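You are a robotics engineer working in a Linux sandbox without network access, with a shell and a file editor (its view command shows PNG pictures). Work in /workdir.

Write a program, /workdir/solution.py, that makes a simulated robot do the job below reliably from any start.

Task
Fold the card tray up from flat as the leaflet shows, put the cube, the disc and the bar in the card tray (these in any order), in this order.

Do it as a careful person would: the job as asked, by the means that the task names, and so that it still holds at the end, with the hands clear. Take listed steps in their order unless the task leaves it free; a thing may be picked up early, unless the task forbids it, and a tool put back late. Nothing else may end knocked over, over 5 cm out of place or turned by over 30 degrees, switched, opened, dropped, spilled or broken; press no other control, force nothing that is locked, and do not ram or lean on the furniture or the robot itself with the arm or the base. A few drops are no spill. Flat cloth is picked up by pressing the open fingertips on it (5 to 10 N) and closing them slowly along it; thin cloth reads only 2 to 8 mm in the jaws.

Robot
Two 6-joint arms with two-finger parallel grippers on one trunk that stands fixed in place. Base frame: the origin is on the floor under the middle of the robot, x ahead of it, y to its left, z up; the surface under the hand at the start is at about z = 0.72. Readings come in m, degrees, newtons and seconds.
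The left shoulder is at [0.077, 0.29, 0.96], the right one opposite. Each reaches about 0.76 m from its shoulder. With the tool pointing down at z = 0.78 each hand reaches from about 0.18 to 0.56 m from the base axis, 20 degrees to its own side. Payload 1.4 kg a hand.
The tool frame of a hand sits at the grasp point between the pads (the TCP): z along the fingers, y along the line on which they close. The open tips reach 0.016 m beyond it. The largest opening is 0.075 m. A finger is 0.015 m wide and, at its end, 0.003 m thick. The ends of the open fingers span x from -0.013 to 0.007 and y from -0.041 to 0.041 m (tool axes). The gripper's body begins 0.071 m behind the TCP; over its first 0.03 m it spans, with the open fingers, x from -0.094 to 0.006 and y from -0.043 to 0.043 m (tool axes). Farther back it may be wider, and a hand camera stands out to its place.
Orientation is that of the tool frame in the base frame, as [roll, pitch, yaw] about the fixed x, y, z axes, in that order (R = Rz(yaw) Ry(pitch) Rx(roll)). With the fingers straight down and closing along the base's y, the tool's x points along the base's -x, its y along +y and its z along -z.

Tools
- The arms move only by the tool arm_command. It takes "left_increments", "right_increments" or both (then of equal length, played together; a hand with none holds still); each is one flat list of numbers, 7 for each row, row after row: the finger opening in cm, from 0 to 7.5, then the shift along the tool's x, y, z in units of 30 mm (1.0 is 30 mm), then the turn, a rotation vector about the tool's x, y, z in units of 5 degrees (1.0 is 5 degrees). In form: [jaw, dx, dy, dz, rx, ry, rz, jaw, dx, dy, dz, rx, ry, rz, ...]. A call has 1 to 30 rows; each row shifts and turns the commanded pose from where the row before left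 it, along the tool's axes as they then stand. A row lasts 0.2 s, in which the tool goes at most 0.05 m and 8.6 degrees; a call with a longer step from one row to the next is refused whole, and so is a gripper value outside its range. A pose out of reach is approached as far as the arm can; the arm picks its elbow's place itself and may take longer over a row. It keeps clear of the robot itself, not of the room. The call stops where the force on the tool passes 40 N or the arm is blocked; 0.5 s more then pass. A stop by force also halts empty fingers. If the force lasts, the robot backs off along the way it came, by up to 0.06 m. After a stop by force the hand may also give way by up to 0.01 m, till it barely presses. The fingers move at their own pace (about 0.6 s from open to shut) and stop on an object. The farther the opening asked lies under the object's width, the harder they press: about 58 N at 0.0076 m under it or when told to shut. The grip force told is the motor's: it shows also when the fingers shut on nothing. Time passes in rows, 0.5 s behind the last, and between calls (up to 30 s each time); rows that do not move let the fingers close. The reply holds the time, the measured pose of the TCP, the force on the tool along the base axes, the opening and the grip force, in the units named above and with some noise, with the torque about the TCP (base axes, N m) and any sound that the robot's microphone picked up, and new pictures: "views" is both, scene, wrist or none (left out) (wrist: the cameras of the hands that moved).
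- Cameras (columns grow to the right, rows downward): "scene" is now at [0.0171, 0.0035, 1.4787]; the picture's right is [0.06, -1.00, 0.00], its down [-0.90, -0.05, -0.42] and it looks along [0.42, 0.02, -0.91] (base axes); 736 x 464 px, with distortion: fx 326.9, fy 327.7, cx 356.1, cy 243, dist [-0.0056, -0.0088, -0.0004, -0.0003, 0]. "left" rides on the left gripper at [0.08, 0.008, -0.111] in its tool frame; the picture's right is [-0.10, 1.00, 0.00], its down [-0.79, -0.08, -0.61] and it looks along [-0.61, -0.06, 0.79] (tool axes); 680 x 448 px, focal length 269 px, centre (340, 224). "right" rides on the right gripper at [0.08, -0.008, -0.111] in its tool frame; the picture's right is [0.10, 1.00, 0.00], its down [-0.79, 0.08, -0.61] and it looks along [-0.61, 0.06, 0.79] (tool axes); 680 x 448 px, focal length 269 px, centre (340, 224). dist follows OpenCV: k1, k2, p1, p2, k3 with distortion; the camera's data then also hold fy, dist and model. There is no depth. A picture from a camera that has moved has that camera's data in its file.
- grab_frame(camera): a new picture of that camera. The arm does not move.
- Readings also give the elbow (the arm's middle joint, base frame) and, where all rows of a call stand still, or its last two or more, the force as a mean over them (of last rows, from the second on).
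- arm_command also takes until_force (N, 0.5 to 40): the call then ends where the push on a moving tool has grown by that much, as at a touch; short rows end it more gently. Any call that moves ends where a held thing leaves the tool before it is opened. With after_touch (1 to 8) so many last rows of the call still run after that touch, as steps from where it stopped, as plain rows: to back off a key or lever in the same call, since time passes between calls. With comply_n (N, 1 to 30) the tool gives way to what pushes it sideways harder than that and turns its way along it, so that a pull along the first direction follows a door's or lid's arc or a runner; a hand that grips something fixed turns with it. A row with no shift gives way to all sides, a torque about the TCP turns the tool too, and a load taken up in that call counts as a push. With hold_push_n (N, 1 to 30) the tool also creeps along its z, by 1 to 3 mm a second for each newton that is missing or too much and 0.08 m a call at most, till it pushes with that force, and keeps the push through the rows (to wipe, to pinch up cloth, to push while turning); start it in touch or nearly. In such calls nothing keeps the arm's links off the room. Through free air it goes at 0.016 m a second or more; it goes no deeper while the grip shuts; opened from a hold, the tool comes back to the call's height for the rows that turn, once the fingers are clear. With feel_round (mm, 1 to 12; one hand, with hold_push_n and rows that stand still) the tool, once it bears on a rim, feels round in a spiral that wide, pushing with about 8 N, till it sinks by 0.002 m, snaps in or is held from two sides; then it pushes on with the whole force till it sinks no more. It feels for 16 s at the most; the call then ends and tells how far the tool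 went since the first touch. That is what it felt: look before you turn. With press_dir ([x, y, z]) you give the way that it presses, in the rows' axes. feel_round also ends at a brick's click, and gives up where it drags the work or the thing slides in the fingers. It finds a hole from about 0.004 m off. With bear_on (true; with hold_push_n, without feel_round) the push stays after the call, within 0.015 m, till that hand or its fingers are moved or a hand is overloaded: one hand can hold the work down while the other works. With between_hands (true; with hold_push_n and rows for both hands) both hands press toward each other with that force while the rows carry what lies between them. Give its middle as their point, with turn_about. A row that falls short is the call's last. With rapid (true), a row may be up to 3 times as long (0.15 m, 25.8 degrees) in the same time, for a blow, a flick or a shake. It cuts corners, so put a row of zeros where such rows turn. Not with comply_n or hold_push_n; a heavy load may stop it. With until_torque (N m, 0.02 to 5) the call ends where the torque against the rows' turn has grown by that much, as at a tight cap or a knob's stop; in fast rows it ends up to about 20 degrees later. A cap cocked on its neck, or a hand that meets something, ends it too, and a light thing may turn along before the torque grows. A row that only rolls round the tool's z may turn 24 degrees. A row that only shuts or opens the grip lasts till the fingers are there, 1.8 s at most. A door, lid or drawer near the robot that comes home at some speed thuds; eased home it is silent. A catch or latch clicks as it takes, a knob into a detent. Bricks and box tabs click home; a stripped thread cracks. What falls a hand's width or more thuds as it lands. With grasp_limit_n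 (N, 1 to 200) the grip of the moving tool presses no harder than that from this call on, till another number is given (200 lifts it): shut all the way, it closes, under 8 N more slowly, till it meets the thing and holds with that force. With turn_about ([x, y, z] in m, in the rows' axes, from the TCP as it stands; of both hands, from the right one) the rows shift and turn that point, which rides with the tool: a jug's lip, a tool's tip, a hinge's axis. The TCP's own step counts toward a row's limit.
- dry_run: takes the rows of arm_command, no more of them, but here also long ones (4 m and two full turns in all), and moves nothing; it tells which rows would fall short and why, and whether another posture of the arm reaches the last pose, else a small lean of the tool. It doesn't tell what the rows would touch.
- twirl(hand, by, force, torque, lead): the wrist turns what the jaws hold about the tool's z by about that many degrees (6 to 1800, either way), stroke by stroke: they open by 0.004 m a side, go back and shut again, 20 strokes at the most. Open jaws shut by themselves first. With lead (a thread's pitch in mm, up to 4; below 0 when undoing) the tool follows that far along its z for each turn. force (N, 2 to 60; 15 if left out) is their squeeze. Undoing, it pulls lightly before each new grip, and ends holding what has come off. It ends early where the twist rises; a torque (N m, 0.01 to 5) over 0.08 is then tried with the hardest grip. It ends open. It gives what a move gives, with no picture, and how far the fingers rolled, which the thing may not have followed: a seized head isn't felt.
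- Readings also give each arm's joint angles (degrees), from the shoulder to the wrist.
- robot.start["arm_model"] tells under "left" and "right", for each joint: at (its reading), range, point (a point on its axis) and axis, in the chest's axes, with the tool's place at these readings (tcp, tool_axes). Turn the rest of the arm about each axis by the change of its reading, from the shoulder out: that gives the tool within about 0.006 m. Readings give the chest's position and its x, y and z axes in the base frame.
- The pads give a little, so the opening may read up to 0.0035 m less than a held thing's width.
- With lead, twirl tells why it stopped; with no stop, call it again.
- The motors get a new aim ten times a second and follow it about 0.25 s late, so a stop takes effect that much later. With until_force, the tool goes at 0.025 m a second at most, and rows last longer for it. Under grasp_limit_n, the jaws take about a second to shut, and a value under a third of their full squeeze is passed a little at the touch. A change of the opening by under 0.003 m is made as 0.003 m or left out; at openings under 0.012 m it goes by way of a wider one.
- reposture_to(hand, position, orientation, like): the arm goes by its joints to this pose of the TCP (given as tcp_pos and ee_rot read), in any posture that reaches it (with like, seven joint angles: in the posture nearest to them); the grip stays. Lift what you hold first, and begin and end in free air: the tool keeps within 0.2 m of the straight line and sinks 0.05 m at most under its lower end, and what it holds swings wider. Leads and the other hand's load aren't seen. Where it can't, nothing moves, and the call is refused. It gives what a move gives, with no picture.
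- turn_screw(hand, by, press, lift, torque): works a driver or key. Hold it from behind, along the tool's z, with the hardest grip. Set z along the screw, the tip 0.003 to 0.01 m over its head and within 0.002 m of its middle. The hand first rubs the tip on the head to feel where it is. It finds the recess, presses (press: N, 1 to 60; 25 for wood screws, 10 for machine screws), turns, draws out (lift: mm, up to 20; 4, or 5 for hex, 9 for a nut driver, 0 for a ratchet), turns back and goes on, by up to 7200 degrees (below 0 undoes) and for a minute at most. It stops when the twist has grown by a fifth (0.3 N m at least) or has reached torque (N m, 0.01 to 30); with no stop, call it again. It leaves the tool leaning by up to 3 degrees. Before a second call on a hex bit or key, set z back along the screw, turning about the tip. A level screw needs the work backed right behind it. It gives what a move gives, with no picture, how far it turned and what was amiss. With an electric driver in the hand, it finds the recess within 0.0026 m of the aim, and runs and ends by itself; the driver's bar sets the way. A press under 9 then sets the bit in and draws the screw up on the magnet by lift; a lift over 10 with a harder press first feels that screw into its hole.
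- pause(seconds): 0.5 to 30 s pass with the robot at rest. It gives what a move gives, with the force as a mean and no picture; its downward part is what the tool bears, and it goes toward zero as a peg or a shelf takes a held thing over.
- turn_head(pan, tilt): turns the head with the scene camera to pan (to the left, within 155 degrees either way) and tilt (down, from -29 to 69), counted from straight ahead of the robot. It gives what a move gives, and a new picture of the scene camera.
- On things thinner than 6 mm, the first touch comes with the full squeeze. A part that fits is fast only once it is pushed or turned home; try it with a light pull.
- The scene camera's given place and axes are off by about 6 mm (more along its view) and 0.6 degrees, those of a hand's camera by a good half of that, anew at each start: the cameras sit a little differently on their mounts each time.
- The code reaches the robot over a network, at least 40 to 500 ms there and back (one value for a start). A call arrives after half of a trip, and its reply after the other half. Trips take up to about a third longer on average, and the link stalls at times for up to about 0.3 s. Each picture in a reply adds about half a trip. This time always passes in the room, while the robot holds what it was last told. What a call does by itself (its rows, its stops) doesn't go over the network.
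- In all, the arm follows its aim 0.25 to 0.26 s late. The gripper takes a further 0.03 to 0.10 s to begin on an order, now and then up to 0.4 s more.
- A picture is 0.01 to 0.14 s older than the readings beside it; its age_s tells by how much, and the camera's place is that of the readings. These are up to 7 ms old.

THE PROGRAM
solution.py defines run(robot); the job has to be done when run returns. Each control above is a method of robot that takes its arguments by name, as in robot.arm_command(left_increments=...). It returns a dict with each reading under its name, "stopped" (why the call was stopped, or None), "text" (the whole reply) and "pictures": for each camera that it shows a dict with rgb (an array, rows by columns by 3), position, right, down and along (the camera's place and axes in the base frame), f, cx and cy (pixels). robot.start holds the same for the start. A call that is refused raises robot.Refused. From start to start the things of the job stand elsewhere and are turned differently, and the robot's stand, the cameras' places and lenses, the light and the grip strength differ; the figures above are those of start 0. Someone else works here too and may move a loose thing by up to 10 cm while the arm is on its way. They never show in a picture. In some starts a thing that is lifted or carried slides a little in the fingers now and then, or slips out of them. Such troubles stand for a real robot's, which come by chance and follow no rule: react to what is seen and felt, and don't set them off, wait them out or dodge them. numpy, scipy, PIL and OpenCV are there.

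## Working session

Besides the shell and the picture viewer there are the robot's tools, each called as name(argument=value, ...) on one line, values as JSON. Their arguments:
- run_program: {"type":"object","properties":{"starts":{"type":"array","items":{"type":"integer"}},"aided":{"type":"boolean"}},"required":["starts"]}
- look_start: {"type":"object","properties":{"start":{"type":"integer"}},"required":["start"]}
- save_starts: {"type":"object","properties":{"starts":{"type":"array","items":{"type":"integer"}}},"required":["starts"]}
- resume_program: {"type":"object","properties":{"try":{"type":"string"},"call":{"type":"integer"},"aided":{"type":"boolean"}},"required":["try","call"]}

Start 0 reads:
time_s: 0.0
left_tcp_pos: [0.3031, 0.1397, 0.9904]
left_ee_rot: [-179.3, 0.1, 179.5]
left_ft_force: [0.3, 0.2, -0.2]
left_wrist_torque: [-0.01, -0.01, -0.02]
left_gripper_width: 0.0751
left_grip_force: 0.1
left_joint angles: [29.0, 12.1, 0.0, 88.8, 78.7, 89.4, 28.5]
left_elbow: [0.1261, 0.2631, 1.2181]
right_tcp_pos: [0.3204, -0.0945, 0.932]
right_ee_rot: [179.4, 0.2, -179.6]
right_ft_force: [-0.3, 0.0, -0.4]
right_wrist_torque: [-0.01, 0.0, -0.01]
right_gripper_width: 0.0751
right_grip_force: 0.1
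right_joint angles: [33.9, 21.2, 0.0, 90.3, 68.0, 89.6, 33.4]
right_elbow: [0.1559, -0.2361, 1.206]
chest position: [0.0001, 0.0001, 0.96]
chest axes: [[1.0, 0.0, 0.0], [0.0, 1.0, 0.0], [0.0, 0.0, 1.0]]
head pan, tilt: [3.2, 64.9]
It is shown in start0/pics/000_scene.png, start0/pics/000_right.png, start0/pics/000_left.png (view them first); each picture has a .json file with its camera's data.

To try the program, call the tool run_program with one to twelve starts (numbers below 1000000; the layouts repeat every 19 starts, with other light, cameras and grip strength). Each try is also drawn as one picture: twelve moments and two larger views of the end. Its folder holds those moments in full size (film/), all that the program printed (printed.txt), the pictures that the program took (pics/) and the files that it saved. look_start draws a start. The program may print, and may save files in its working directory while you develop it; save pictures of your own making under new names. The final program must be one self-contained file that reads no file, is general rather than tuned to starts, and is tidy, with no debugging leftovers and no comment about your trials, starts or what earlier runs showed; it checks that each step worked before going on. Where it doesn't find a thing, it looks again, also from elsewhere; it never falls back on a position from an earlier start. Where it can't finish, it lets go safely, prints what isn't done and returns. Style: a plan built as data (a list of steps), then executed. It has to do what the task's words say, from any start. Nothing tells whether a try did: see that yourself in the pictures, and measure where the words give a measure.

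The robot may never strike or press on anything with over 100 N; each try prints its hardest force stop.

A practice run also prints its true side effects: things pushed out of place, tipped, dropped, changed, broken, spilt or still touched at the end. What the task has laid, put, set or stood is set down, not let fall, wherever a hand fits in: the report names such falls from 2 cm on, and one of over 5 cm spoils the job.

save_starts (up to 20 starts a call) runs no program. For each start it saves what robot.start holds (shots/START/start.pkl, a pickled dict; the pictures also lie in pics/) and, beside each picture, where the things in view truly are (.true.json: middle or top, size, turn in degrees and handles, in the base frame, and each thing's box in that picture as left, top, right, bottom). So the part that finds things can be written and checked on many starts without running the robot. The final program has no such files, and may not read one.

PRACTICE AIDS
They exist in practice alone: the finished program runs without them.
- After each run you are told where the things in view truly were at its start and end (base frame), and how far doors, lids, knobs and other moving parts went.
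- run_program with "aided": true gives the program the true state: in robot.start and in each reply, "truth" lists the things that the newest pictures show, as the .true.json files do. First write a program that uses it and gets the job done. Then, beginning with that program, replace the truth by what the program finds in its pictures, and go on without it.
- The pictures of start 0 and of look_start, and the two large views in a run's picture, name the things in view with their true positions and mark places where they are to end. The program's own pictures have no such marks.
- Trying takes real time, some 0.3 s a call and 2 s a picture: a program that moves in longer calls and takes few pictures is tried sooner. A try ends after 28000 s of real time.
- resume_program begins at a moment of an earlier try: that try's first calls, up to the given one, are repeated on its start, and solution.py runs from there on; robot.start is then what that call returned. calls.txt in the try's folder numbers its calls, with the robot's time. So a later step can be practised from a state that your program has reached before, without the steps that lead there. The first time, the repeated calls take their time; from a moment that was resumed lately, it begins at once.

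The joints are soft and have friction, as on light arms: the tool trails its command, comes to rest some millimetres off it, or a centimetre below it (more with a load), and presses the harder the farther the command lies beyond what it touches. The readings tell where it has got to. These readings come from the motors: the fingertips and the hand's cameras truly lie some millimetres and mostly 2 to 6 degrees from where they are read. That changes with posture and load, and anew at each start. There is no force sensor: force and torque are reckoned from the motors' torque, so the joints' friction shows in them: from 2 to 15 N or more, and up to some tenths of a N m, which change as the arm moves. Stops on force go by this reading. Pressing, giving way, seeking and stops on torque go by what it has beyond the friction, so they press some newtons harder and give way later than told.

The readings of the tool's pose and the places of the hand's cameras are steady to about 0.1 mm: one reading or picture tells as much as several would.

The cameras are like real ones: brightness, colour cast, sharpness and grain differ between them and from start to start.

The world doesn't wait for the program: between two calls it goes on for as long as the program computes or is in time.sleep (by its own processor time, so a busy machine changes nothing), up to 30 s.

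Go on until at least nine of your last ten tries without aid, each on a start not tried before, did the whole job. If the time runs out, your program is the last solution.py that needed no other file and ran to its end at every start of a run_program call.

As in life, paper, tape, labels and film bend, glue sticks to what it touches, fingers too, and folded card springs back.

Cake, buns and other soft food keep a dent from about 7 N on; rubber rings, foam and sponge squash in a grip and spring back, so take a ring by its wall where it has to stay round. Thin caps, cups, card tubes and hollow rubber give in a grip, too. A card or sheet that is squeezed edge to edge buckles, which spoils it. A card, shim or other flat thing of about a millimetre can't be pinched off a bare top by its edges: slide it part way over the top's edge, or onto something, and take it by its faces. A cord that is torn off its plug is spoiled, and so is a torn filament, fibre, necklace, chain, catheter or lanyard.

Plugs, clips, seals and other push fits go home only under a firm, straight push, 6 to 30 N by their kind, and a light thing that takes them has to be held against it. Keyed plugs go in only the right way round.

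```bash
cd /workdir; ls -laR . | head -50; for f in start0/pics/*.json; do echo $f; cat $f; echo; done
```

```text
.:
total 16
drwxr-xr-x  4 agent agent 4096 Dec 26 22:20 .
drwxr-xr-x 22 root  root  4096 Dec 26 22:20 ..
drwxr-xr-x  2 agent agent 4096 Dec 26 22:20 pics
drwxr-xr-x  3 agent agent 4096 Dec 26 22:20 start0

./pics:
total 8
drwxr-xr-x 2 agent agent 4096 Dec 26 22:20 .
drwxr-xr-x 4 agent agent 4096 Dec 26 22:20 ..

./start0:
total 12
drwxr-xr-x 3 agent agent 4096 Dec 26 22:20 .
drwxr-xr-x 4 agent agent 4096 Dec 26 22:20 ..
drwxr-xr-x 2 agent agent 4096 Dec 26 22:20 pics

./start0/pics:
total 1192
drwxr-xr-x 2 agent agent   4096 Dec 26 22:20 .
drwxr-xr-x 3 agent agent   4096 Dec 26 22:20 ..
-rw-r--r-- 1 agent agent    199 Jan  1  1970 000_left.json
-rw-r--r-- 1 agent agent 390233 Jan  1  1970 000_left.png
-rw-r--r-- 1 agent agent    198 Jan  1  1970 000_right.json
-rw-r--r-- 1 agent agent 333919 Jan  1  1970 000_right.png
-rw-r--r-- 1 agent agent    279 Jan  1  1970 000_scene.json
-rw-r--r-- 1 agent agent 467682 Jan  1  1970 000_scene.png
start0/pics/000_left.json
{"position": [0.2233, 0.1499, 1.1008], "right": [0.106, 0.9943, -0.0112], "down": [0.7856, -0.0769, 0.6139], "along": [0.6095, -0.0739, -0.7893], "f": 268.7, "cx": 340.0, "cy": 224.0, "age_s": 0.115}
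start0/pics/000_right.json
{"position": [0.2393, -0.1037, 1.0421], "right": [-0.1047, 0.9944, 0.0104], "down": [0.7838, 0.076, 0.6164], "along": [0.6122, 0.0727, -0.7874], "f": 268.7, "cx": 340.0, "cy": 224.0, "age_s": 0.123}
start0/pics/000_scene.json
{"position": [0.0171, 0.0035, 1.4787], "right": [0.0558, -0.9984, 0.0], "down": [-0.9045, -0.0506, -0.4236], "along": [0.4229, 0.0236, -0.9059], "f": 326.9, "cx": 356.1, "cy": 243.0, "fy": 327.7, "dist": [-0.0056, -0.0088, -0.0004, -0.0003, 0], "model": "radial", "age_s": 0.128}
```

View /workdir/start0/pics/000_scene.png

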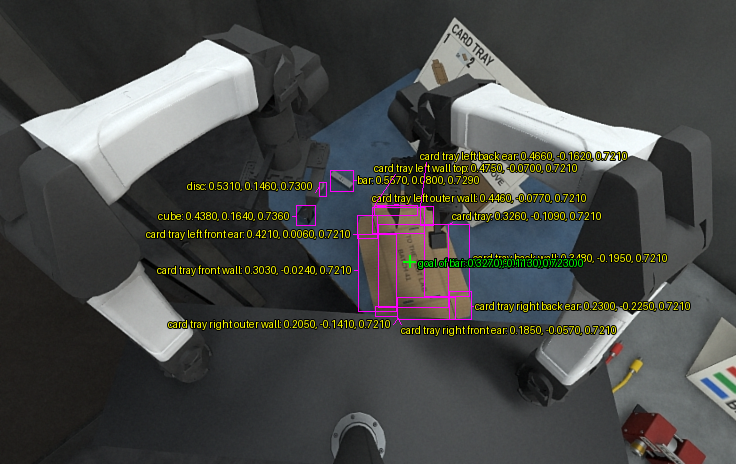

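View /workdir/start0/pics/000_right.png

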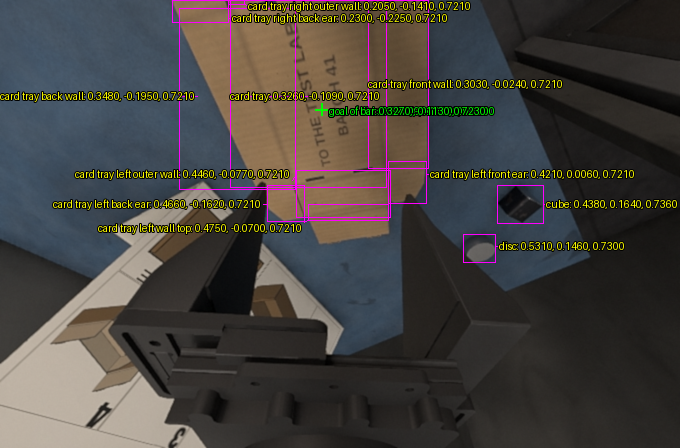

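View /workdir/start0/pics/000_left.png

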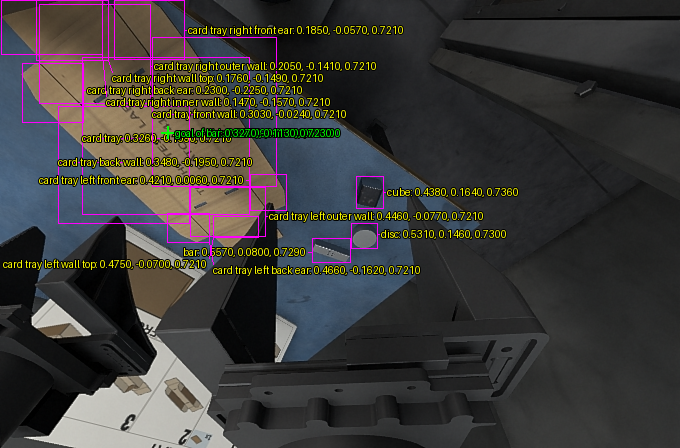

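save_starts(starts=[0,1,2,3,4,5,6,7,8,9,10,11,12,13,14,15,16,17,18])

```text
shots/0: start.pkl, pics/000_scene.true.json, pics/000_right.true.json, pics/000_left.true.json
shots/1: start.pkl, pics/000_scene.true.json, pics/000_right.true.json, pics/000_left.true.json
shots/2: start.pkl, pics/000_scene.true.json, pics/000_right.true.json, pics/000_left.true.json
shots/3: start.pkl, pics/000_scene.true.json, pics/000_right.true.json, pics/000_left.true.json
shots/4: start.pkl, pics/000_scene.true.json, pics/000_right.true.json, pics/000_left.true.json
shots/5: start.pkl, pics/000_scene.true.json, pics/000_right.true.json, pics/000_left.true.json
shots/6: start.pkl, pics/000_scene.true.json, pics/000_right.true.json, pics/000_left.true.json
shots/7: start.pkl, pics/000_scene.true.json, pics/000_right.true.json, pics/000_left.true.json
shots/8: start.pkl, pics/000_scene.true.json, pics/000_right.true.json, pics/000_left.true.json
shots/9: start.pkl, pics/000_scene.true.json, pics/000_right.true.json, pics/000_left.true.json
shots/10: start.pkl, pics/000_scene.true.json, pics/000_right.true.json, pics/000_left.true.json
shots/11: start.pkl, pics/000_scene.true.json, pics/000_right.true.json, pics/000_left.true.json
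shots/12: start.pkl, pics/000_scene.true.json, pics/000_right.true.json, pics/000_left.true.json
shots/13: start.pkl, pics/000_scene.true.json, pics/000_right.true.json, pics/000_left.true.json
shots/14: start.pkl, pics/000_scene.true.json, pics/000_right.true.json, pics/000_left.true.json
shots/15: start.pkl, pics/000_scene.true.json, pics/000_right.true.json, pics/000_left.true.json
shots/16: start.pkl, pics/000_scene.true.json, pics/000_right.true.json, pics/000_left.true.json
shots/17: start.pkl, pics/000_scene.true.json, pics/000_right.true.json, pics/000_left.true.json
shots/18: start.pkl, pics/000_scene.true.json, pics/000_right.true.json, pics/000_left.true.json
```

```bash
cd /workdir; ls; nproc; free -g; python3 -c "import numpy, scipy, cv2, PIL; print(numpy.__version__, scipy.__version__, cv2.__version__, PIL.__version__)"; python3 --version; pip list 2>/dev/null
```

```text
pics
shots
start0
2
               total        used        free      shared  buff/cache   available
Mem:               3           0           3           0           0           3
Swap:              0           0           0
2.3.5 1.16.1 4.12.0 12.3.0
Python 3.13.15
```

```bash
cd /workdir; cat shots/0/pics/000_scene.true.json; echo; python3 -c "
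import pickle
d=pickle.load(open('shots/0/start.pkl','rb'))
for k,v in d.items():
    if k=='pictures':
        for c,p in v.items(): print(c,{a:(b.shape if hasattr(b,'shape') and a=='rgb' else b) for a,b in p.items()})
    else: print(k,v)
"
```

```text
{"time_s": 0.0, "things": [{"name": "card tray", "centre": [0.326, -0.109, 0.721], "size": [0.196, 0.123, 0.003], "yaw": -165.0, "tilt": 0, "foot_top_z": [0.72, 0.723], "box": [378, 224, 448, 307]}, {"name": "cube", "centre": [0.438, 0.164, 0.736], "size": [0.033, 0.033, 0.033], "yaw": 66.0, "tilt": 0, "foot_top_z": [0.72, 0.753], "box": [296, 205, 315, 225]}, {"name": "card tray inside", "top": [0.327, -0.113, 0.723], "size": [0.152, 0.096], "yaw": -165.0}, {"name": "disc", "centre": [0.531, 0.146, 0.73], "size": [0.046, 0.046, 0.02], "yaw": 163.0, "tilt": 0, "foot_top_z": [0.72, 0.74], "box": [319, 182, 326, 196]}, {"name": "bar", "centre": [0.557, 0.08, 0.729], "size": [0.018, 0.07, 0.018], "yaw": 144.0, "tilt": 0, "foot_top_z": [0.72, 0.738], "box": [330, 170, 353, 191]}, {"name": "card tray front wall", "centre": [0.303, -0.024, 0.721], "moves": "turns", "axis": [0.97, 0.26, 0.0], "pivot": [0.31, -0.05, 0.721], "now": 0.0, "shut_open": [90.0, 0.0], "box": [358, 234, 396, 311]}, {"name": "card tray back wall", "centre": [0.348, -0.195, 0.721], "moves": "turns", "axis": [-0.97, -0.26, 0.0], "pivot": [0.341, -0.169, 0.721], "now": 0.0, "shut_open": [90.0, 0.0], "box": [424, 224, 469, 296]}, {"name": "card tray right outer wall", "centre": [0.205, -0.141, 0.721], "moves": "turns", "axis": [-0.26, 0.97, 0.0], "pivot": [0.231, -0.135, 0.721], "now": 0.0, "shut_open": [90.0, 0.0], "box": [397, 297, 455, 319]}, {"name": "card tray left outer wall", "centre": [0.446, -0.077, 0.721], "moves": "turns", "axis": [0.26, -0.97, 0.0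], "pivot": [0.421, -0.084, 0.721], "now": 0.0, "shut_open": [90.0, 0.0], "box": [372, 207, 424, 233]}, {"name": "card tray right front ear", "centre": [0.185, -0.057, 0.721], "handles": [[0.165, -0.066, 0.721]], "moves": "turns", "axis": [-0.26, 0.97, 0.0], "pivot": [0.211, -0.048, 0.721], "now": 0.0, "shut_open": [90.0, 0.0], "box": [375, 306, 397, 316]}, {"name": "card tray left front ear", "centre": [0.421, 0.006, 0.721], "handles": [[0.444, 0.008, 0.721]], "moves": "turns", "axis": [0.26, -0.97, 0.0], "pivot": [0.394, 0.001, 0.721], "now": 0.0, "shut_open": [90.0, 0.0], "box": [357, 215, 377, 238]}, {"name": "card tray right wall top", "centre": [0.176, -0.149, 0.721], "moves": "turns", "axis": [-0.26, 0.97, 0.0], "pivot": [0.179, -0.148, 0.721], "now": 0.0, "shut_open": [90.0, 0.0]}, {"name": "card tray left wall top", "centre": [0.475, -0.07, 0.721], "moves": "turns", "axis": [0.26, -0.97, 0.0], "pivot": [0.472, -0.071, 0.721], "now": 0.0, "shut_open": [90.0, 0.0], "box": [374, 205, 417, 215]}, {"name": "card tray right back ear", "centre": [0.23, -0.225, 0.721], "handles": [[0.207, -0.226, 0.721]], "moves": "turns", "axis": [-0.26, 0.97, 0.0], "pivot": [0.257, -0.219, 0.721], "now": 0.0, "shut_open": [90.0, 0.0], "box": [449, 291, 471, 319]}, {"name": "card tray left back ear", "centre": [0.466, -0.162, 0.721], "handles": [[0.486, -0.152, 0.721]], "moves": "turns", "axis": [0.26, -0.97, 0.0], "pivot": [0.44, -0.171, 0.721], "now": 0.0, "shut_open": [90.0, 0.0], "box": [420, 206, 433, 225]}, {"name": "card tray right inner wall", "centre": [0.147, -0.157, 0.721], "handles": [[0.13, -0.161, 0.721]], "moves": "turns", "axis": [-0.26, 0.97, 0.0], "pivot": [0.173, -0.15, 0.721], "now": 0.0, "shut_open": [90.0, 0.0]}]}
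stopped None
text time_s: 0.0
left_tcp_pos: [0.3031, 0.1397, 0.9904]
left_ee_rot: [-179.3, 0.1, 179.5]
left_ft_force: [0.3, 0.2, -0.2]
left_wrist_torque: [-0.01, -0.01, -0.02]
left_gripper_width: 0.0751
left_grip_force: 0.1
left_joint angles: [29.0, 12.1, 0.0, 88.8, 78.7, 89.4, 28.5]
left_elbow: [0.1261, 0.2631, 1.2181]
right_tcp_pos: [0.3204, -0.0945, 0.932]
right_ee_rot: [179.4, 0.2, -179.6]
right_ft_force: [-0.3, 0.0, -0.4]
right_wrist_torque: [-0.01, 0.0, -0.01]
right_gripper_width: 0.0751
right_grip_force: 0.1
right_joint angles: [33.9, 21.2, 0.0, 90.3, 68.0, 89.6, 33.4]
right_elbow: [0.1559, -0.2361, 1.206]
chest position: [0.0001, 0.0001, 0.96]
chest axes: [[1.0, 0.0, 0.0], [0.0, 1.0, 0.0], [0.0, 0.0, 1.0]]
head pan, tilt: [3.2, 64.9]
time_s 0.0
left_tcp_pos [0.3031, 0.1397, 0.9904]
left_ee_rot [-179.3, 0.1, 179.5]
left_ft_force [0.3, 0.2, -0.2]
left_wrist_torque [-0.01, -0.01, -0.02]
left_gripper_width 0.0751
left_grip_force 0.1
left_joint angles [29.0, 12.1, 0.0, 88.8, 78.7, 89.4, 28.5]
left_elbow [0.1261, 0.2631, 1.2181]
right_tcp_pos [0.3204, -0.0945, 0.932]
right_ee_rot [179.4, 0.2, -179.6]
right_ft_force [-0.3, 0.0, -0.4]
right_wrist_torque [-0.01, 0.0, -0.01]
right_gripper_width 0.0751
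right_grip_force 0.1
right_joint angles [33.9, 21.2, 0.0, 90.3, 68.0, 89.6, 33.4]
right_elbow [0.1559, -0.2361, 1.206]
chest position [0.0001, 0.0001, 0.96]
chest axes [[1.0, 0.0, 0.0], [0.0, 1.0, 0.0], [0.0, 0.0, 1.0]]
head pan, tilt [3.2, 64.9]
scene {'position': array([0.0171, 0.0035, 1.4787]), 'right': array([ 0.0558, -0.9984,  0.    ]), 'down': array([-0.9045, -0.0506, -0.4236]), 'along': array([ 0.4229,  0.0236, -0.9059]), 'f': 326.9, 'cx': 356.1, 'cy': 243.0, 'fy': 327.7, 'dist': array([-0.0056, -0.0088, -0.0004, -0.0003,  0.    ]), 'model': 'radial', 'age_s': 0.128, 'rgb': (464, 736, 3)}
right {'position': array([ 0.2393, -0.1037,  1.0421]), 'right': array([-0.1047,  0.9944,  0.0104]), 'down': array([0.7838, 0.076 , 0.6164]), 'along': array([ 0.6122,  0.0727, -0.7874]), 'f': 268.7, 'cx': 340.0, 'cy': 224.0, 'age_s': 0.123, 'rgb': (448, 680, 3)}
left {'position': array([0.2233, 0.1499, 1.1008]), 'right': array([ 0.106 ,  0.9943, -0.0112]), 'down': array([ 0.7856, -0.0769,  0.6139]), 'along': array([ 0.6095, -0.0739, -0.7893]), 'f': 268.7, 'cx': 340.0, 'cy': 224.0, 'age_s': 0.115, 'rgb': (448, 680, 3)}
arm_model {'left': {'at': [28.96, 12.13, 0.0, 88.76, 78.74, 89.44, 28.48], 'range': [[-148.0, 173.0], [-88.0, 118.0], [0.0, 0.0], [2.0, 175.0], [-88.0, 88.0], [2.0, 178.0], [-118.0, 118.0]], 'point': [[0.06, 0.3, -0.0409], [0.0775, 0.2903, 0.0], [0.0775, 0.2903, 0.0], [0.126, 0.2634, 0.2581], [0.3464, 0.1414, 0.2707], [0.3814, 0.1221, 0.197], [0.3469, 0.1408, 0.1615]], 'axis': [[0.0, 0.0, -1.0], [0.4843, 0.8749, 0.0], [0.0, 0.0, 0.0], [0.4843, 0.8749, 0.0], [0.4843, 0.8749, 0.0], [0.8749, -0.4843, 0.0065], [-0.0009, 0.0117, 0.9999]], 'slides': [False, False, False, False, False, False, False], 'tcp': [0.303, 0.1397, 0.0304], 'tool_axes': [[-1.0, 0.0086, -0.001], [0.0086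, 0.9999, -0.0116], [0.0009, -0.0117, -0.9999]]}, 'right': {'at': [33.86, 21.17, 0.0, 90.25, 68.04, 89.61, 33.43], 'range': [[-148.0, 173.0], [-88.0, 118.0], [0.0, 0.0], [2.0, 175.0], [-88.0, 88.0], [2.0, 178.0], [-118.0, 118.0]], 'point': [[0.06, -0.3, -0.0409], [0.0766, -0.2888, 0.0], [0.0766, -0.2888, 0.0], [0.1558, -0.2357, 0.2462], [0.3634, -0.0964, 0.2125], [0.3968, -0.0741, 0.1389], [0.3641, -0.0957, 0.1032]], 'axis': [[0.0, 0.0, 1.0], [-0.5571, 0.8304, 0.0], [0.0, 0.0, 0.0], [-0.5571, 0.8304, 0.0], [-0.5571, 0.8304, 0.0], [-0.8304, -0.5571, -0.0094], [0.004, 0.0109, -0.9999]], 'slides': [False, False, False, False, False, False, False], 'tcp': [0.3206, -0.0946, -0.0279], 'tool_axes': [[-1.0, -0.0074, -0.0041], [-0.0075, 0.9999, 0.0109], [0.004, 0.0109, -0.9999]]}}
```

```bash
cd /workdir; mkdir -p tmp; python3 -c "
from PIL import Image, ImageDraw
ims=[Image.open(f'shots/{i}/pics/000_scene.png').convert('RGB') for i in range(19)]
for k,rng in enumerate([range(0,6),range(6,12),range(12,19)]):
    W=Image.new('RGB',(736*2,464*((len(rng)+1)//2)))
    for j,i in enumerate(rng):
        im=ims[i].copy(); ImageDraw.Draw(im).text((5,5),str(i),fill=(255,255,0))
        W.paste(im,((j%2)*736,(j//2)*464))
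    W.save(f'tmp/m{k}.png')
"
```

```text
(no output)
```

View /workdir/tmp/m0.png

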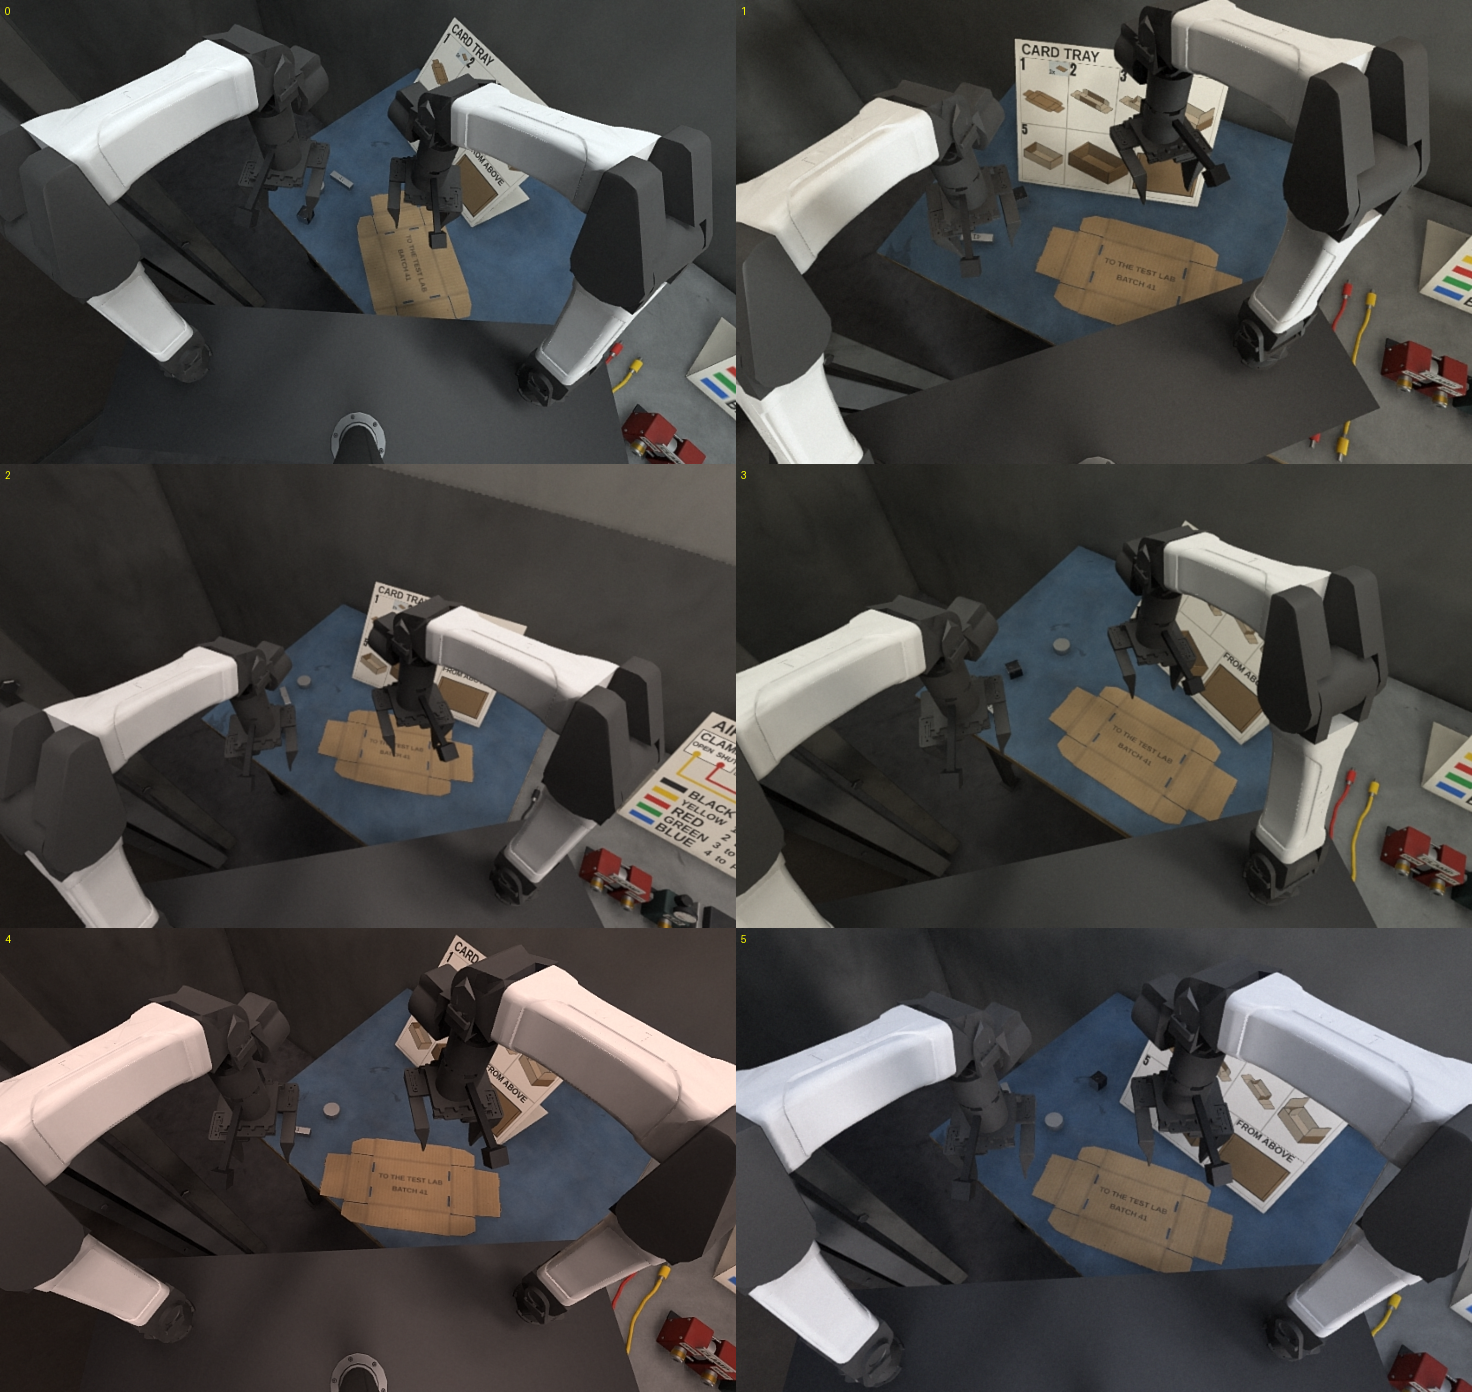

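View /workdir/tmp/m1.png

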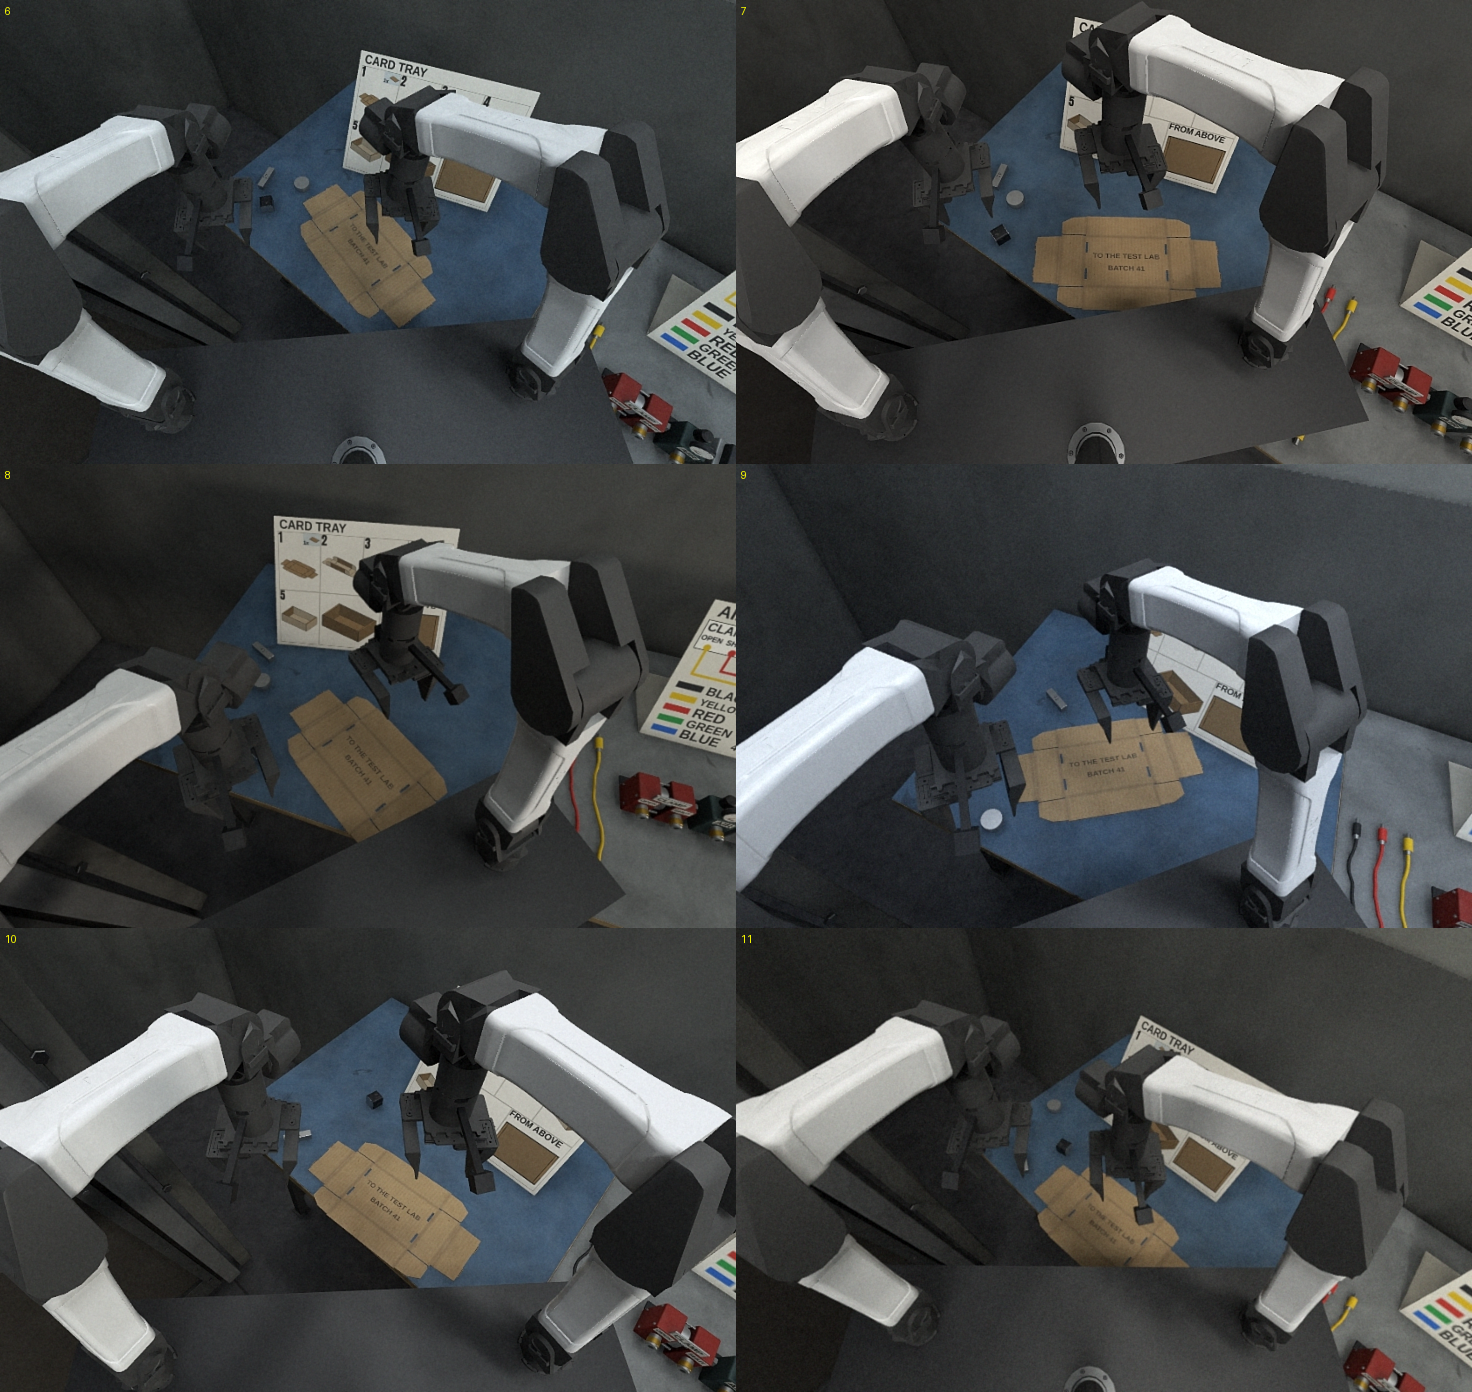

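View /workdir/tmp/m2.png

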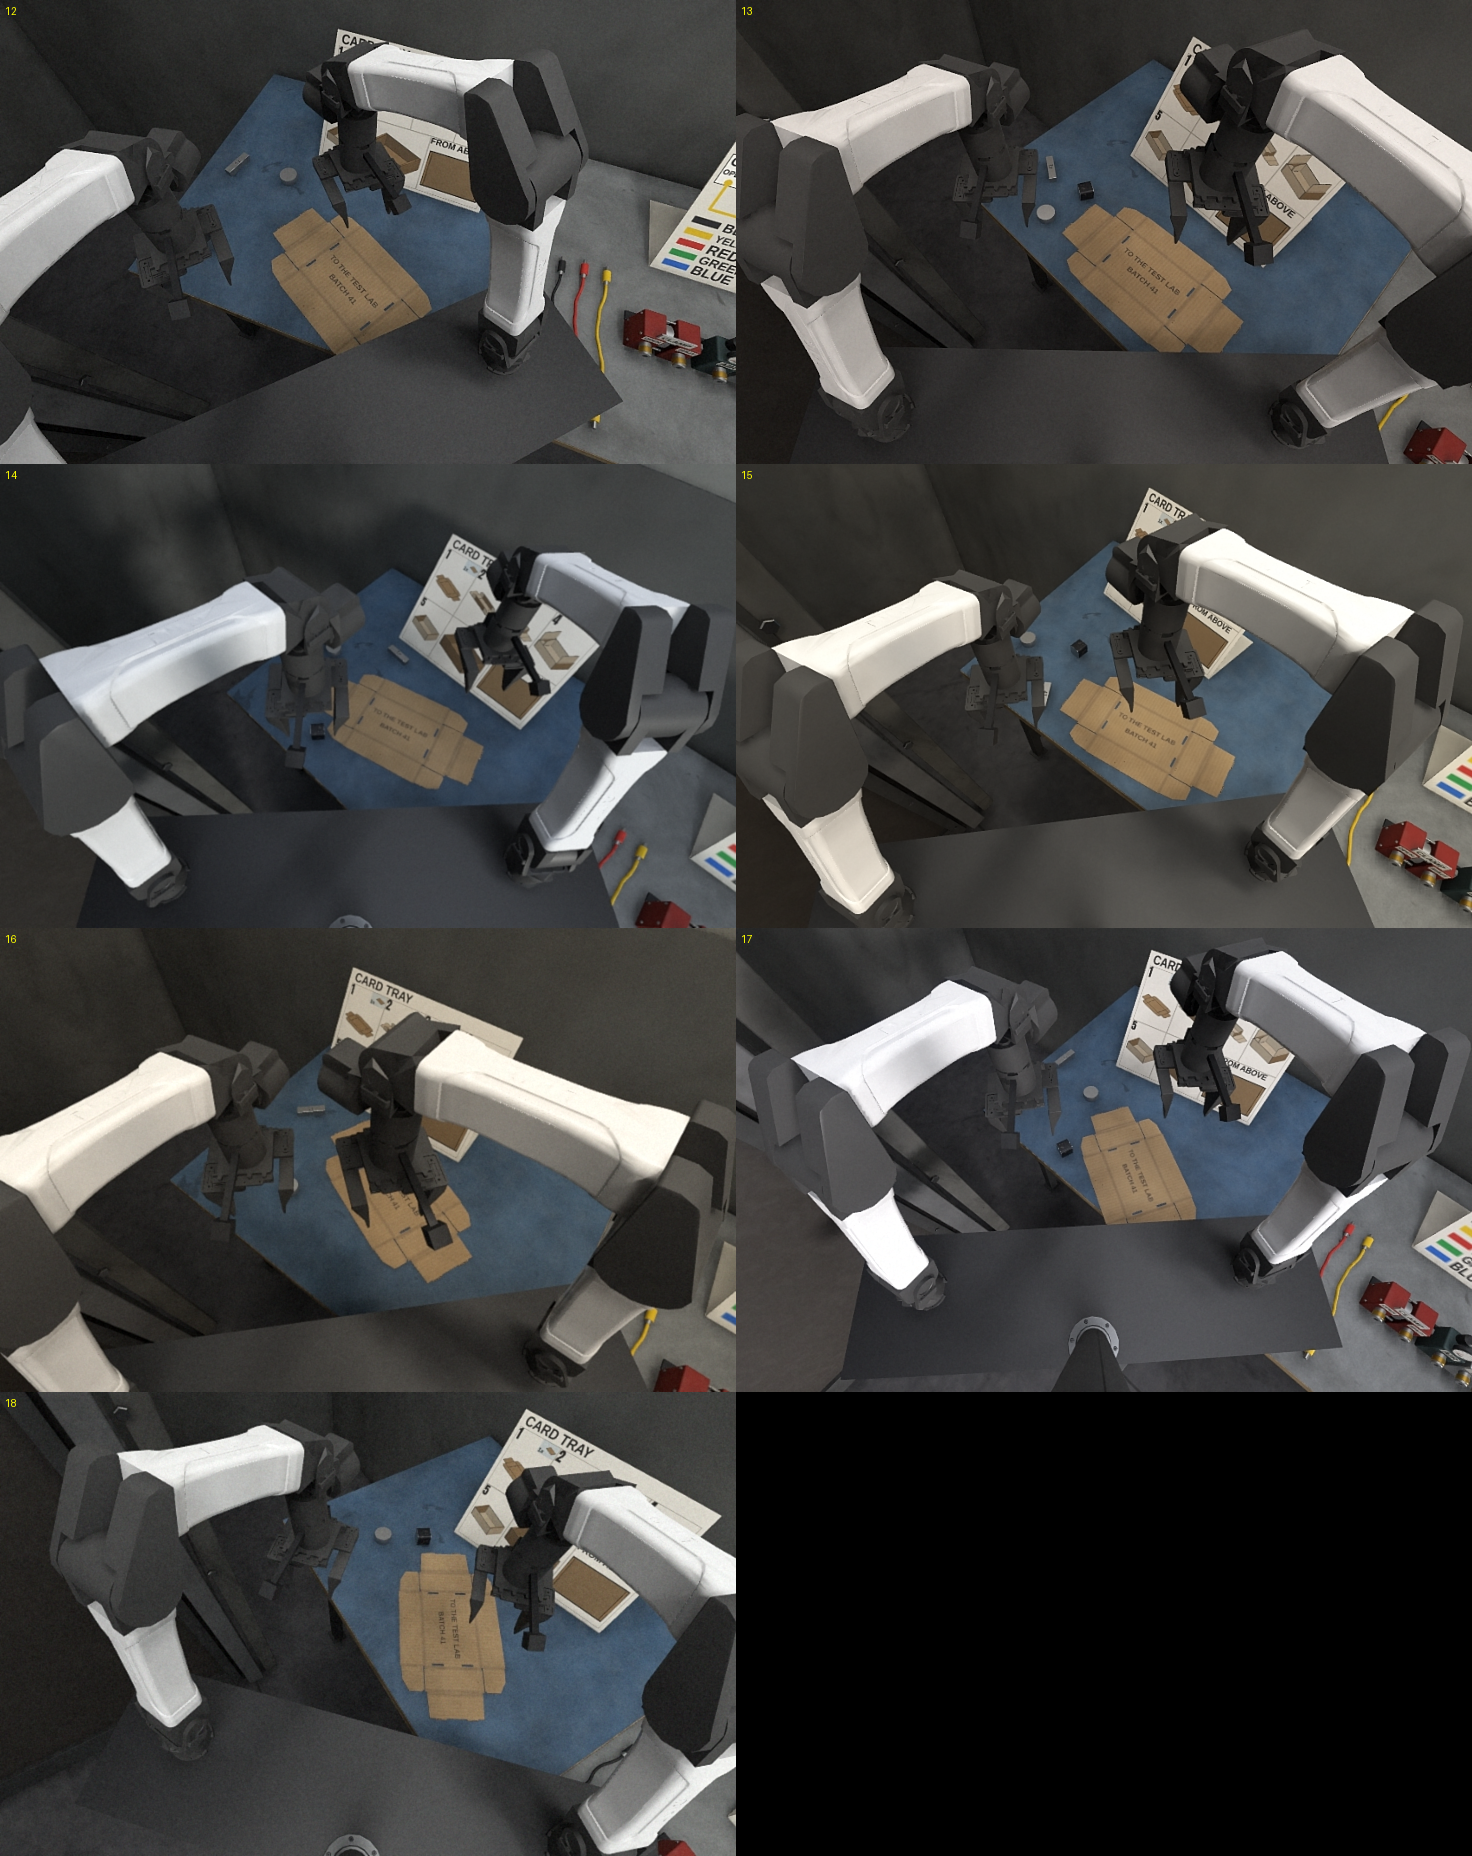

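```bash
cd /workdir; python3 -c "
import json,pickle
for i in range(19):
    T={}
    for c in ['scene','left','right']:
        for t in json.load(open(f'shots/{i}/pics/000_{c}.true.json'))['things']: T[t['name']]=t
    d=pickle.load(open(f'shots/{i}/start.pkl','rb'))
    s=f'{i} '
    for n in ['card tray','cube','disc','bar']:
        if n in T: s+=f\"{n[:4]} {T[n]['centre']} {T[n]['size']} {T[n]['yaw']}; \"
    print(s, [n for n in T if not n.startswith('card tray') and n not in ('cube','disc','bar')])
"
```

```text
0 card [0.326, -0.109, 0.721] [0.196, 0.123, 0.003] -165.0; cube [0.438, 0.164, 0.736] [0.033, 0.033, 0.033] 66.0; disc [0.531, 0.146, 0.73] [0.046, 0.046, 0.02] 163.0; bar [0.557, 0.08, 0.729] [0.018, 0.07, 0.018] 144.0;  []
1 card [0.28, -0.202, 0.721] [0.196, 0.123, 0.003] -126.0; cube [0.539, -0.014, 0.736] [0.033, 0.033, 0.033] -85.0; disc [0.577, 0.087, 0.73] [0.046, 0.046, 0.02] 7.0; bar [0.469, 0.1, 0.729] [0.018, 0.07, 0.018] -22.0;  ['leaflet']
2 card [0.429, -0.195, 0.721] [0.196, 0.123, 0.003] -111.0; cube [0.526, 0.097, 0.736] [0.033, 0.033, 0.033] -98.0; disc [0.707, 0.04, 0.73] [0.046, 0.046, 0.02] -138.0; bar [0.657, 0.102, 0.729] [0.018, 0.07, 0.018] -77.0;  []
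3 card [0.375, -0.205, 0.721] [0.196, 0.123, 0.003] -137.0; cube [0.636, 0.042, 0.736] [0.033, 0.033, 0.033] -165.0; disc [0.692, -0.086, 0.73] [0.046, 0.046, 0.02] 39.0; bar [0.54, 0.105, 0.729] [0.018, 0.07, 0.018] 127.0;  []
4 card [0.345, -0.142, 0.721] [0.196, 0.123, 0.003] -100.0; cube [0.575, 0.168, 0.736] [0.033, 0.033, 0.033] -15.0; disc [0.558, 0.042, 0.73] [0.046, 0.046, 0.02] 167.0; bar [0.501, 0.132, 0.729] [0.018, 0.07, 0.018] 168.0;  []
5 card [0.341, -0.108, 0.721] [0.196, 0.123, 0.003] -114.0; cube [0.679, -0.058, 0.736] [0.033, 0.033, 0.033] -138.0; disc [0.563, 0.054, 0.73] [0.046, 0.046, 0.02] 159.0; bar [0.652, 0.169, 0.729] [0.018, 0.07, 0.018] 110.0;  []
6 card [0.404, -0.052, 0.721] [0.196, 0.123, 0.003] -149.0; cube [0.55, 0.197, 0.736] [0.033, 0.033, 0.033] -84.0; disc [0.613, 0.104, 0.73] [0.046, 0.046, 0.02] 138.0; bar [0.645, 0.204, 0.729] [0.018, 0.07, 0.018] 64.0;  []
7 card [0.305, -0.135, 0.721] [0.196, 0.123, 0.003] -102.0; cube [0.416, 0.142, 0.736] [0.033, 0.033, 0.033] -155.0; disc [0.509, 0.099, 0.73] [0.046, 0.046, 0.02] 11.0; bar [0.584, 0.133, 0.729] [0.018, 0.07, 0.018] 64.0;  []
8 card [0.332, -0.21, 0.721] [0.196, 0.123, 0.003] -168.0; cube [0.449, -0.019, 0.736] [0.033, 0.033, 0.033] -158.0; disc [0.633, -0.083, 0.73] [0.046, 0.046, 0.02] -103.0; bar [0.725, -0.117, 0.729] [0.018, 0.07, 0.018] 109.0;  []
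9 card [0.442, -0.201, 0.721] [0.196, 0.123, 0.003] -99.0; cube [0.531, 0.044, 0.736] [0.033, 0.033, 0.033] 74.0; disc [0.392, 0.056, 0.73] [0.046, 0.046, 0.02] -127.0; bar [0.65, -0.151, 0.729] [0.018, 0.07, 0.018] 107.0;  []
10 card [0.384, -0.102, 0.721] [0.196, 0.123, 0.003] -132.0; cube [0.686, -0.085, 0.736] [0.033, 0.033, 0.033] 31.0; disc [0.667, 0.176, 0.73] [0.046, 0.046, 0.02] -100.0; bar [0.578, 0.119, 0.729] [0.018, 0.07, 0.018] -167.0;  []
11 card [0.292, -0.041, 0.721] [0.196, 0.123, 0.003] -131.0; cube [0.522, 0.077, 0.736] [0.033, 0.033, 0.033] 147.0; disc [0.678, 0.117, 0.73] [0.046, 0.046, 0.02] 105.0; bar [0.479, 0.188, 0.729] [0.018, 0.07, 0.018] -76.0;  []
12 card [0.323, -0.147, 0.721] [0.196, 0.123, 0.003] -164.0; cube [0.542, 0.105, 0.736] [0.033, 0.033, 0.033] 125.0; disc [0.644, -0.122, 0.73] [0.046, 0.046, 0.02] 100.0; bar [0.735, -0.018, 0.729] [0.018, 0.07, 0.018] -149.0;  ['leaflet']
13 card [0.358, -0.118, 0.721] [0.196, 0.123, 0.003] -133.0; cube [0.568, 0.022, 0.736] [0.033, 0.033, 0.033] -164.0; disc [0.504, 0.112, 0.73] [0.046, 0.046, 0.02] -119.0; bar [0.638, 0.109, 0.729] [0.018, 0.07, 0.018] -79.0;  []
14 card [0.396, -0.134, 0.721] [0.196, 0.123, 0.003] -122.0; cube [0.381, 0.068, 0.736] [0.033, 0.033, 0.033] 3.0; disc [0.646, 0.028, 0.73] [0.046, 0.046, 0.02] -162.0; bar [0.619, -0.156, 0.729] [0.018, 0.07, 0.018] -52.0;  ['leaflet']
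15 card [0.374, -0.175, 0.721] [0.196, 0.123, 0.003] -129.0; cube [0.638, -0.044, 0.736] [0.033, 0.033, 0.033] 37.0; disc [0.693, 0.094, 0.73] [0.046, 0.046, 0.02] -121.0; bar [0.505, 0.056, 0.729] [0.018, 0.07, 0.018] 74.0;  []
16 card [0.448, -0.158, 0.721] [0.196, 0.123, 0.003] -158.0; cube [0.55, 0.2, 0.736] [0.033, 0.033, 0.033] 175.0; disc [0.486, 0.078, 0.73] [0.046, 0.046, 0.02] 108.0; bar [0.707, 0.012, 0.729] [0.018, 0.07, 0.018] -2.0;  []
17 card [0.318, -0.131, 0.721] [0.196, 0.123, 0.003] -165.0; cube [0.403, 0.051, 0.736] [0.033, 0.033, 0.033] -155.0; disc [0.579, -0.029, 0.73] [0.046, 0.046, 0.02] 83.0; bar [0.715, 0.043, 0.729] [0.018, 0.07, 0.018] -137.0;  ['leaflet']
18 card [0.455, -0.091, 0.721] [0.196, 0.123, 0.003] -166.0; cube [0.688, 0.019, 0.736] [0.033, 0.033, 0.033] 19.0; disc [0.667, 0.118, 0.73] [0.046, 0.046, 0.02] 31.0; bar [0.632, 0.239, 0.729] [0.018, 0.07, 0.018] -3.0;  []
```

```bash
cd /workdir; python3 -c "
import json,pickle
for i in [1,12,14,17]:
    T={}
    for c in ['scene','left','right']:
        for t in json.load(open(f'shots/{i}/pics/000_{c}.true.json'))['things']: T[t['name']]=t
    print(i,T['leaflet'])
for i in [7]:
    T={}
    for c in ['scene','left','right']:
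        for t in json.load(open(f'shots/{i}/pics/000_{c}.true.json'))['things']: T[t['name']]=t
    import numpy as np
    c=np.array(T['card tray']['centre']); a=np.radians(T['card tray']['yaw']); R=np.array([[np.cos(a),-np.sin(a),0],[np.sin(a),np.cos(a),0],[0,0,1]])
    for n,t in T.items():
        if 'pivot' in t: print(n, 'c',np.round(R.T@(np.array(t['centre'])-c),3),'p',np.round(R.T@(np.array(t['pivot'])-c),3),'ax',np.round(R.T@t['axis'],2),[np.round(R.T@(np.array(h)-c),3) for h in t.get('handles',[])], t['shut_open'])
    d=pickle.load(open(f'shots/{i}/start.pkl','rb')); print(d.keys())
from PIL import Image
im=Image.open('shots/1/pics/000_scene.png').crop((260,30,510,215)).resize((1500,1110),Image.BICUBIC); im.save('tmp/a.png')
"
```

```text
1 {'name': 'leaflet', 'centre': [0.577, -0.252, 0.853], 'size': [0.42, 0.193, 0.265], 'yaw': -118.0, 'tilt': 0, 'foot_top_z': [0.72, 0.985], 'box': [34, 162, 416, 448]}
12 {'name': 'leaflet', 'centre': [0.585, -0.424, 0.853], 'size': [0.42, 0.193, 0.265], 'yaw': -137.0, 'tilt': 0, 'foot_top_z': [0.72, 0.985], 'box': [0, 119, 318, 448]}
14 {'name': 'leaflet', 'centre': [0.597, -0.377, 0.853], 'size': [0.42, 0.193, 0.265], 'yaw': -138.0, 'tilt': 0, 'foot_top_z': [0.72, 0.985], 'box': [0, 82, 372, 448]}
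17 {'name': 'leaflet', 'centre': [0.647, -0.339, 0.853], 'size': [0.42, 0.193, 0.265], 'yaw': -124.0, 'tilt': 0, 'foot_top_z': [0.72, 0.985], 'box': [0, 156, 363, 438]}
card tray left inner wall c [-0.184 -0.     0.   ] p [-0.158 -0.001  0.   ] ax [0. 1. 0.] [array([-0.202, -0.001,  0.   ])] [90.0, 0.0]
card tray left wall top c [-0.155 -0.001  0.   ] p [-0.151 -0.     0.   ] ax [0. 1. 0.] [] [90.0, 0.0]
card tray left outer wall c [-0.125 -0.001  0.   ] p [-0.098 -0.     0.   ] ax [0. 1. 0.] [] [90.0, 0.0]
card tray back wall c [-0.     0.088  0.   ] p [0.    0.061 0.   ] ax [ 1. -0.  0.] [] [90.0, 0.0]
card tray front wall c [ 0.    -0.089  0.   ] p [-0.    -0.062  0.   ] ax [-1.  0.  0.] [] [90.0, 0.0]
card tray left front ear c [-0.122 -0.087  0.   ] p [-0.094 -0.09   0.   ] ax [0. 1. 0.] [array([-0.144, -0.084,  0.   ])] [90.0, 0.0]
card tray left back ear c [-0.123  0.086  0.   ] p [-0.095  0.088  0.   ] ax [0. 1. 0.] [array([-0.144,  0.082,  0.   ])] [90.0, 0.0]
card tray right outer wall c [ 0.125 -0.     0.   ] p [ 0.098 -0.001  0.   ] ax [-0. -1.  0.] [] [90.0, 0.0]
card tray right back ear c [0.122 0.086 0.   ] p [0.095 0.089 0.   ] ax [-0. -1.  0.] [array([0.144, 0.083, 0.   ])] [90.0, 0.0]
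card tray right front ear c [ 0.122 -0.088  0.   ] p [ 0.095 -0.089  0.   ] ax [-0. -1.  0.] [array([ 0.144, -0.083,  0.   ])] [90.0, 0.0]
card tray right wall top c [0.154 0.    0.   ] p [ 0.151 -0.001  0.   ] ax [-0. -1.  0.] [] [90.0, 0.0]
dict_keys(['stopped', 'text', 'time_s', 'left_tcp_pos', 'left_ee_rot', 'left_ft_force', 'left_wrist_torque', 'left_gripper_width', 'left_grip_force', 'left_joint angles', 'left_elbow', 'right_tcp_pos', 'right_ee_rot', 'right_ft_force', 'right_wrist_torque', 'right_gripper_width', 'right_grip_force', 'right_joint angles', 'right_elbow', 'chest position', 'chest axes', 'head pan, tilt', 'pictures', 'arm_model'])
```

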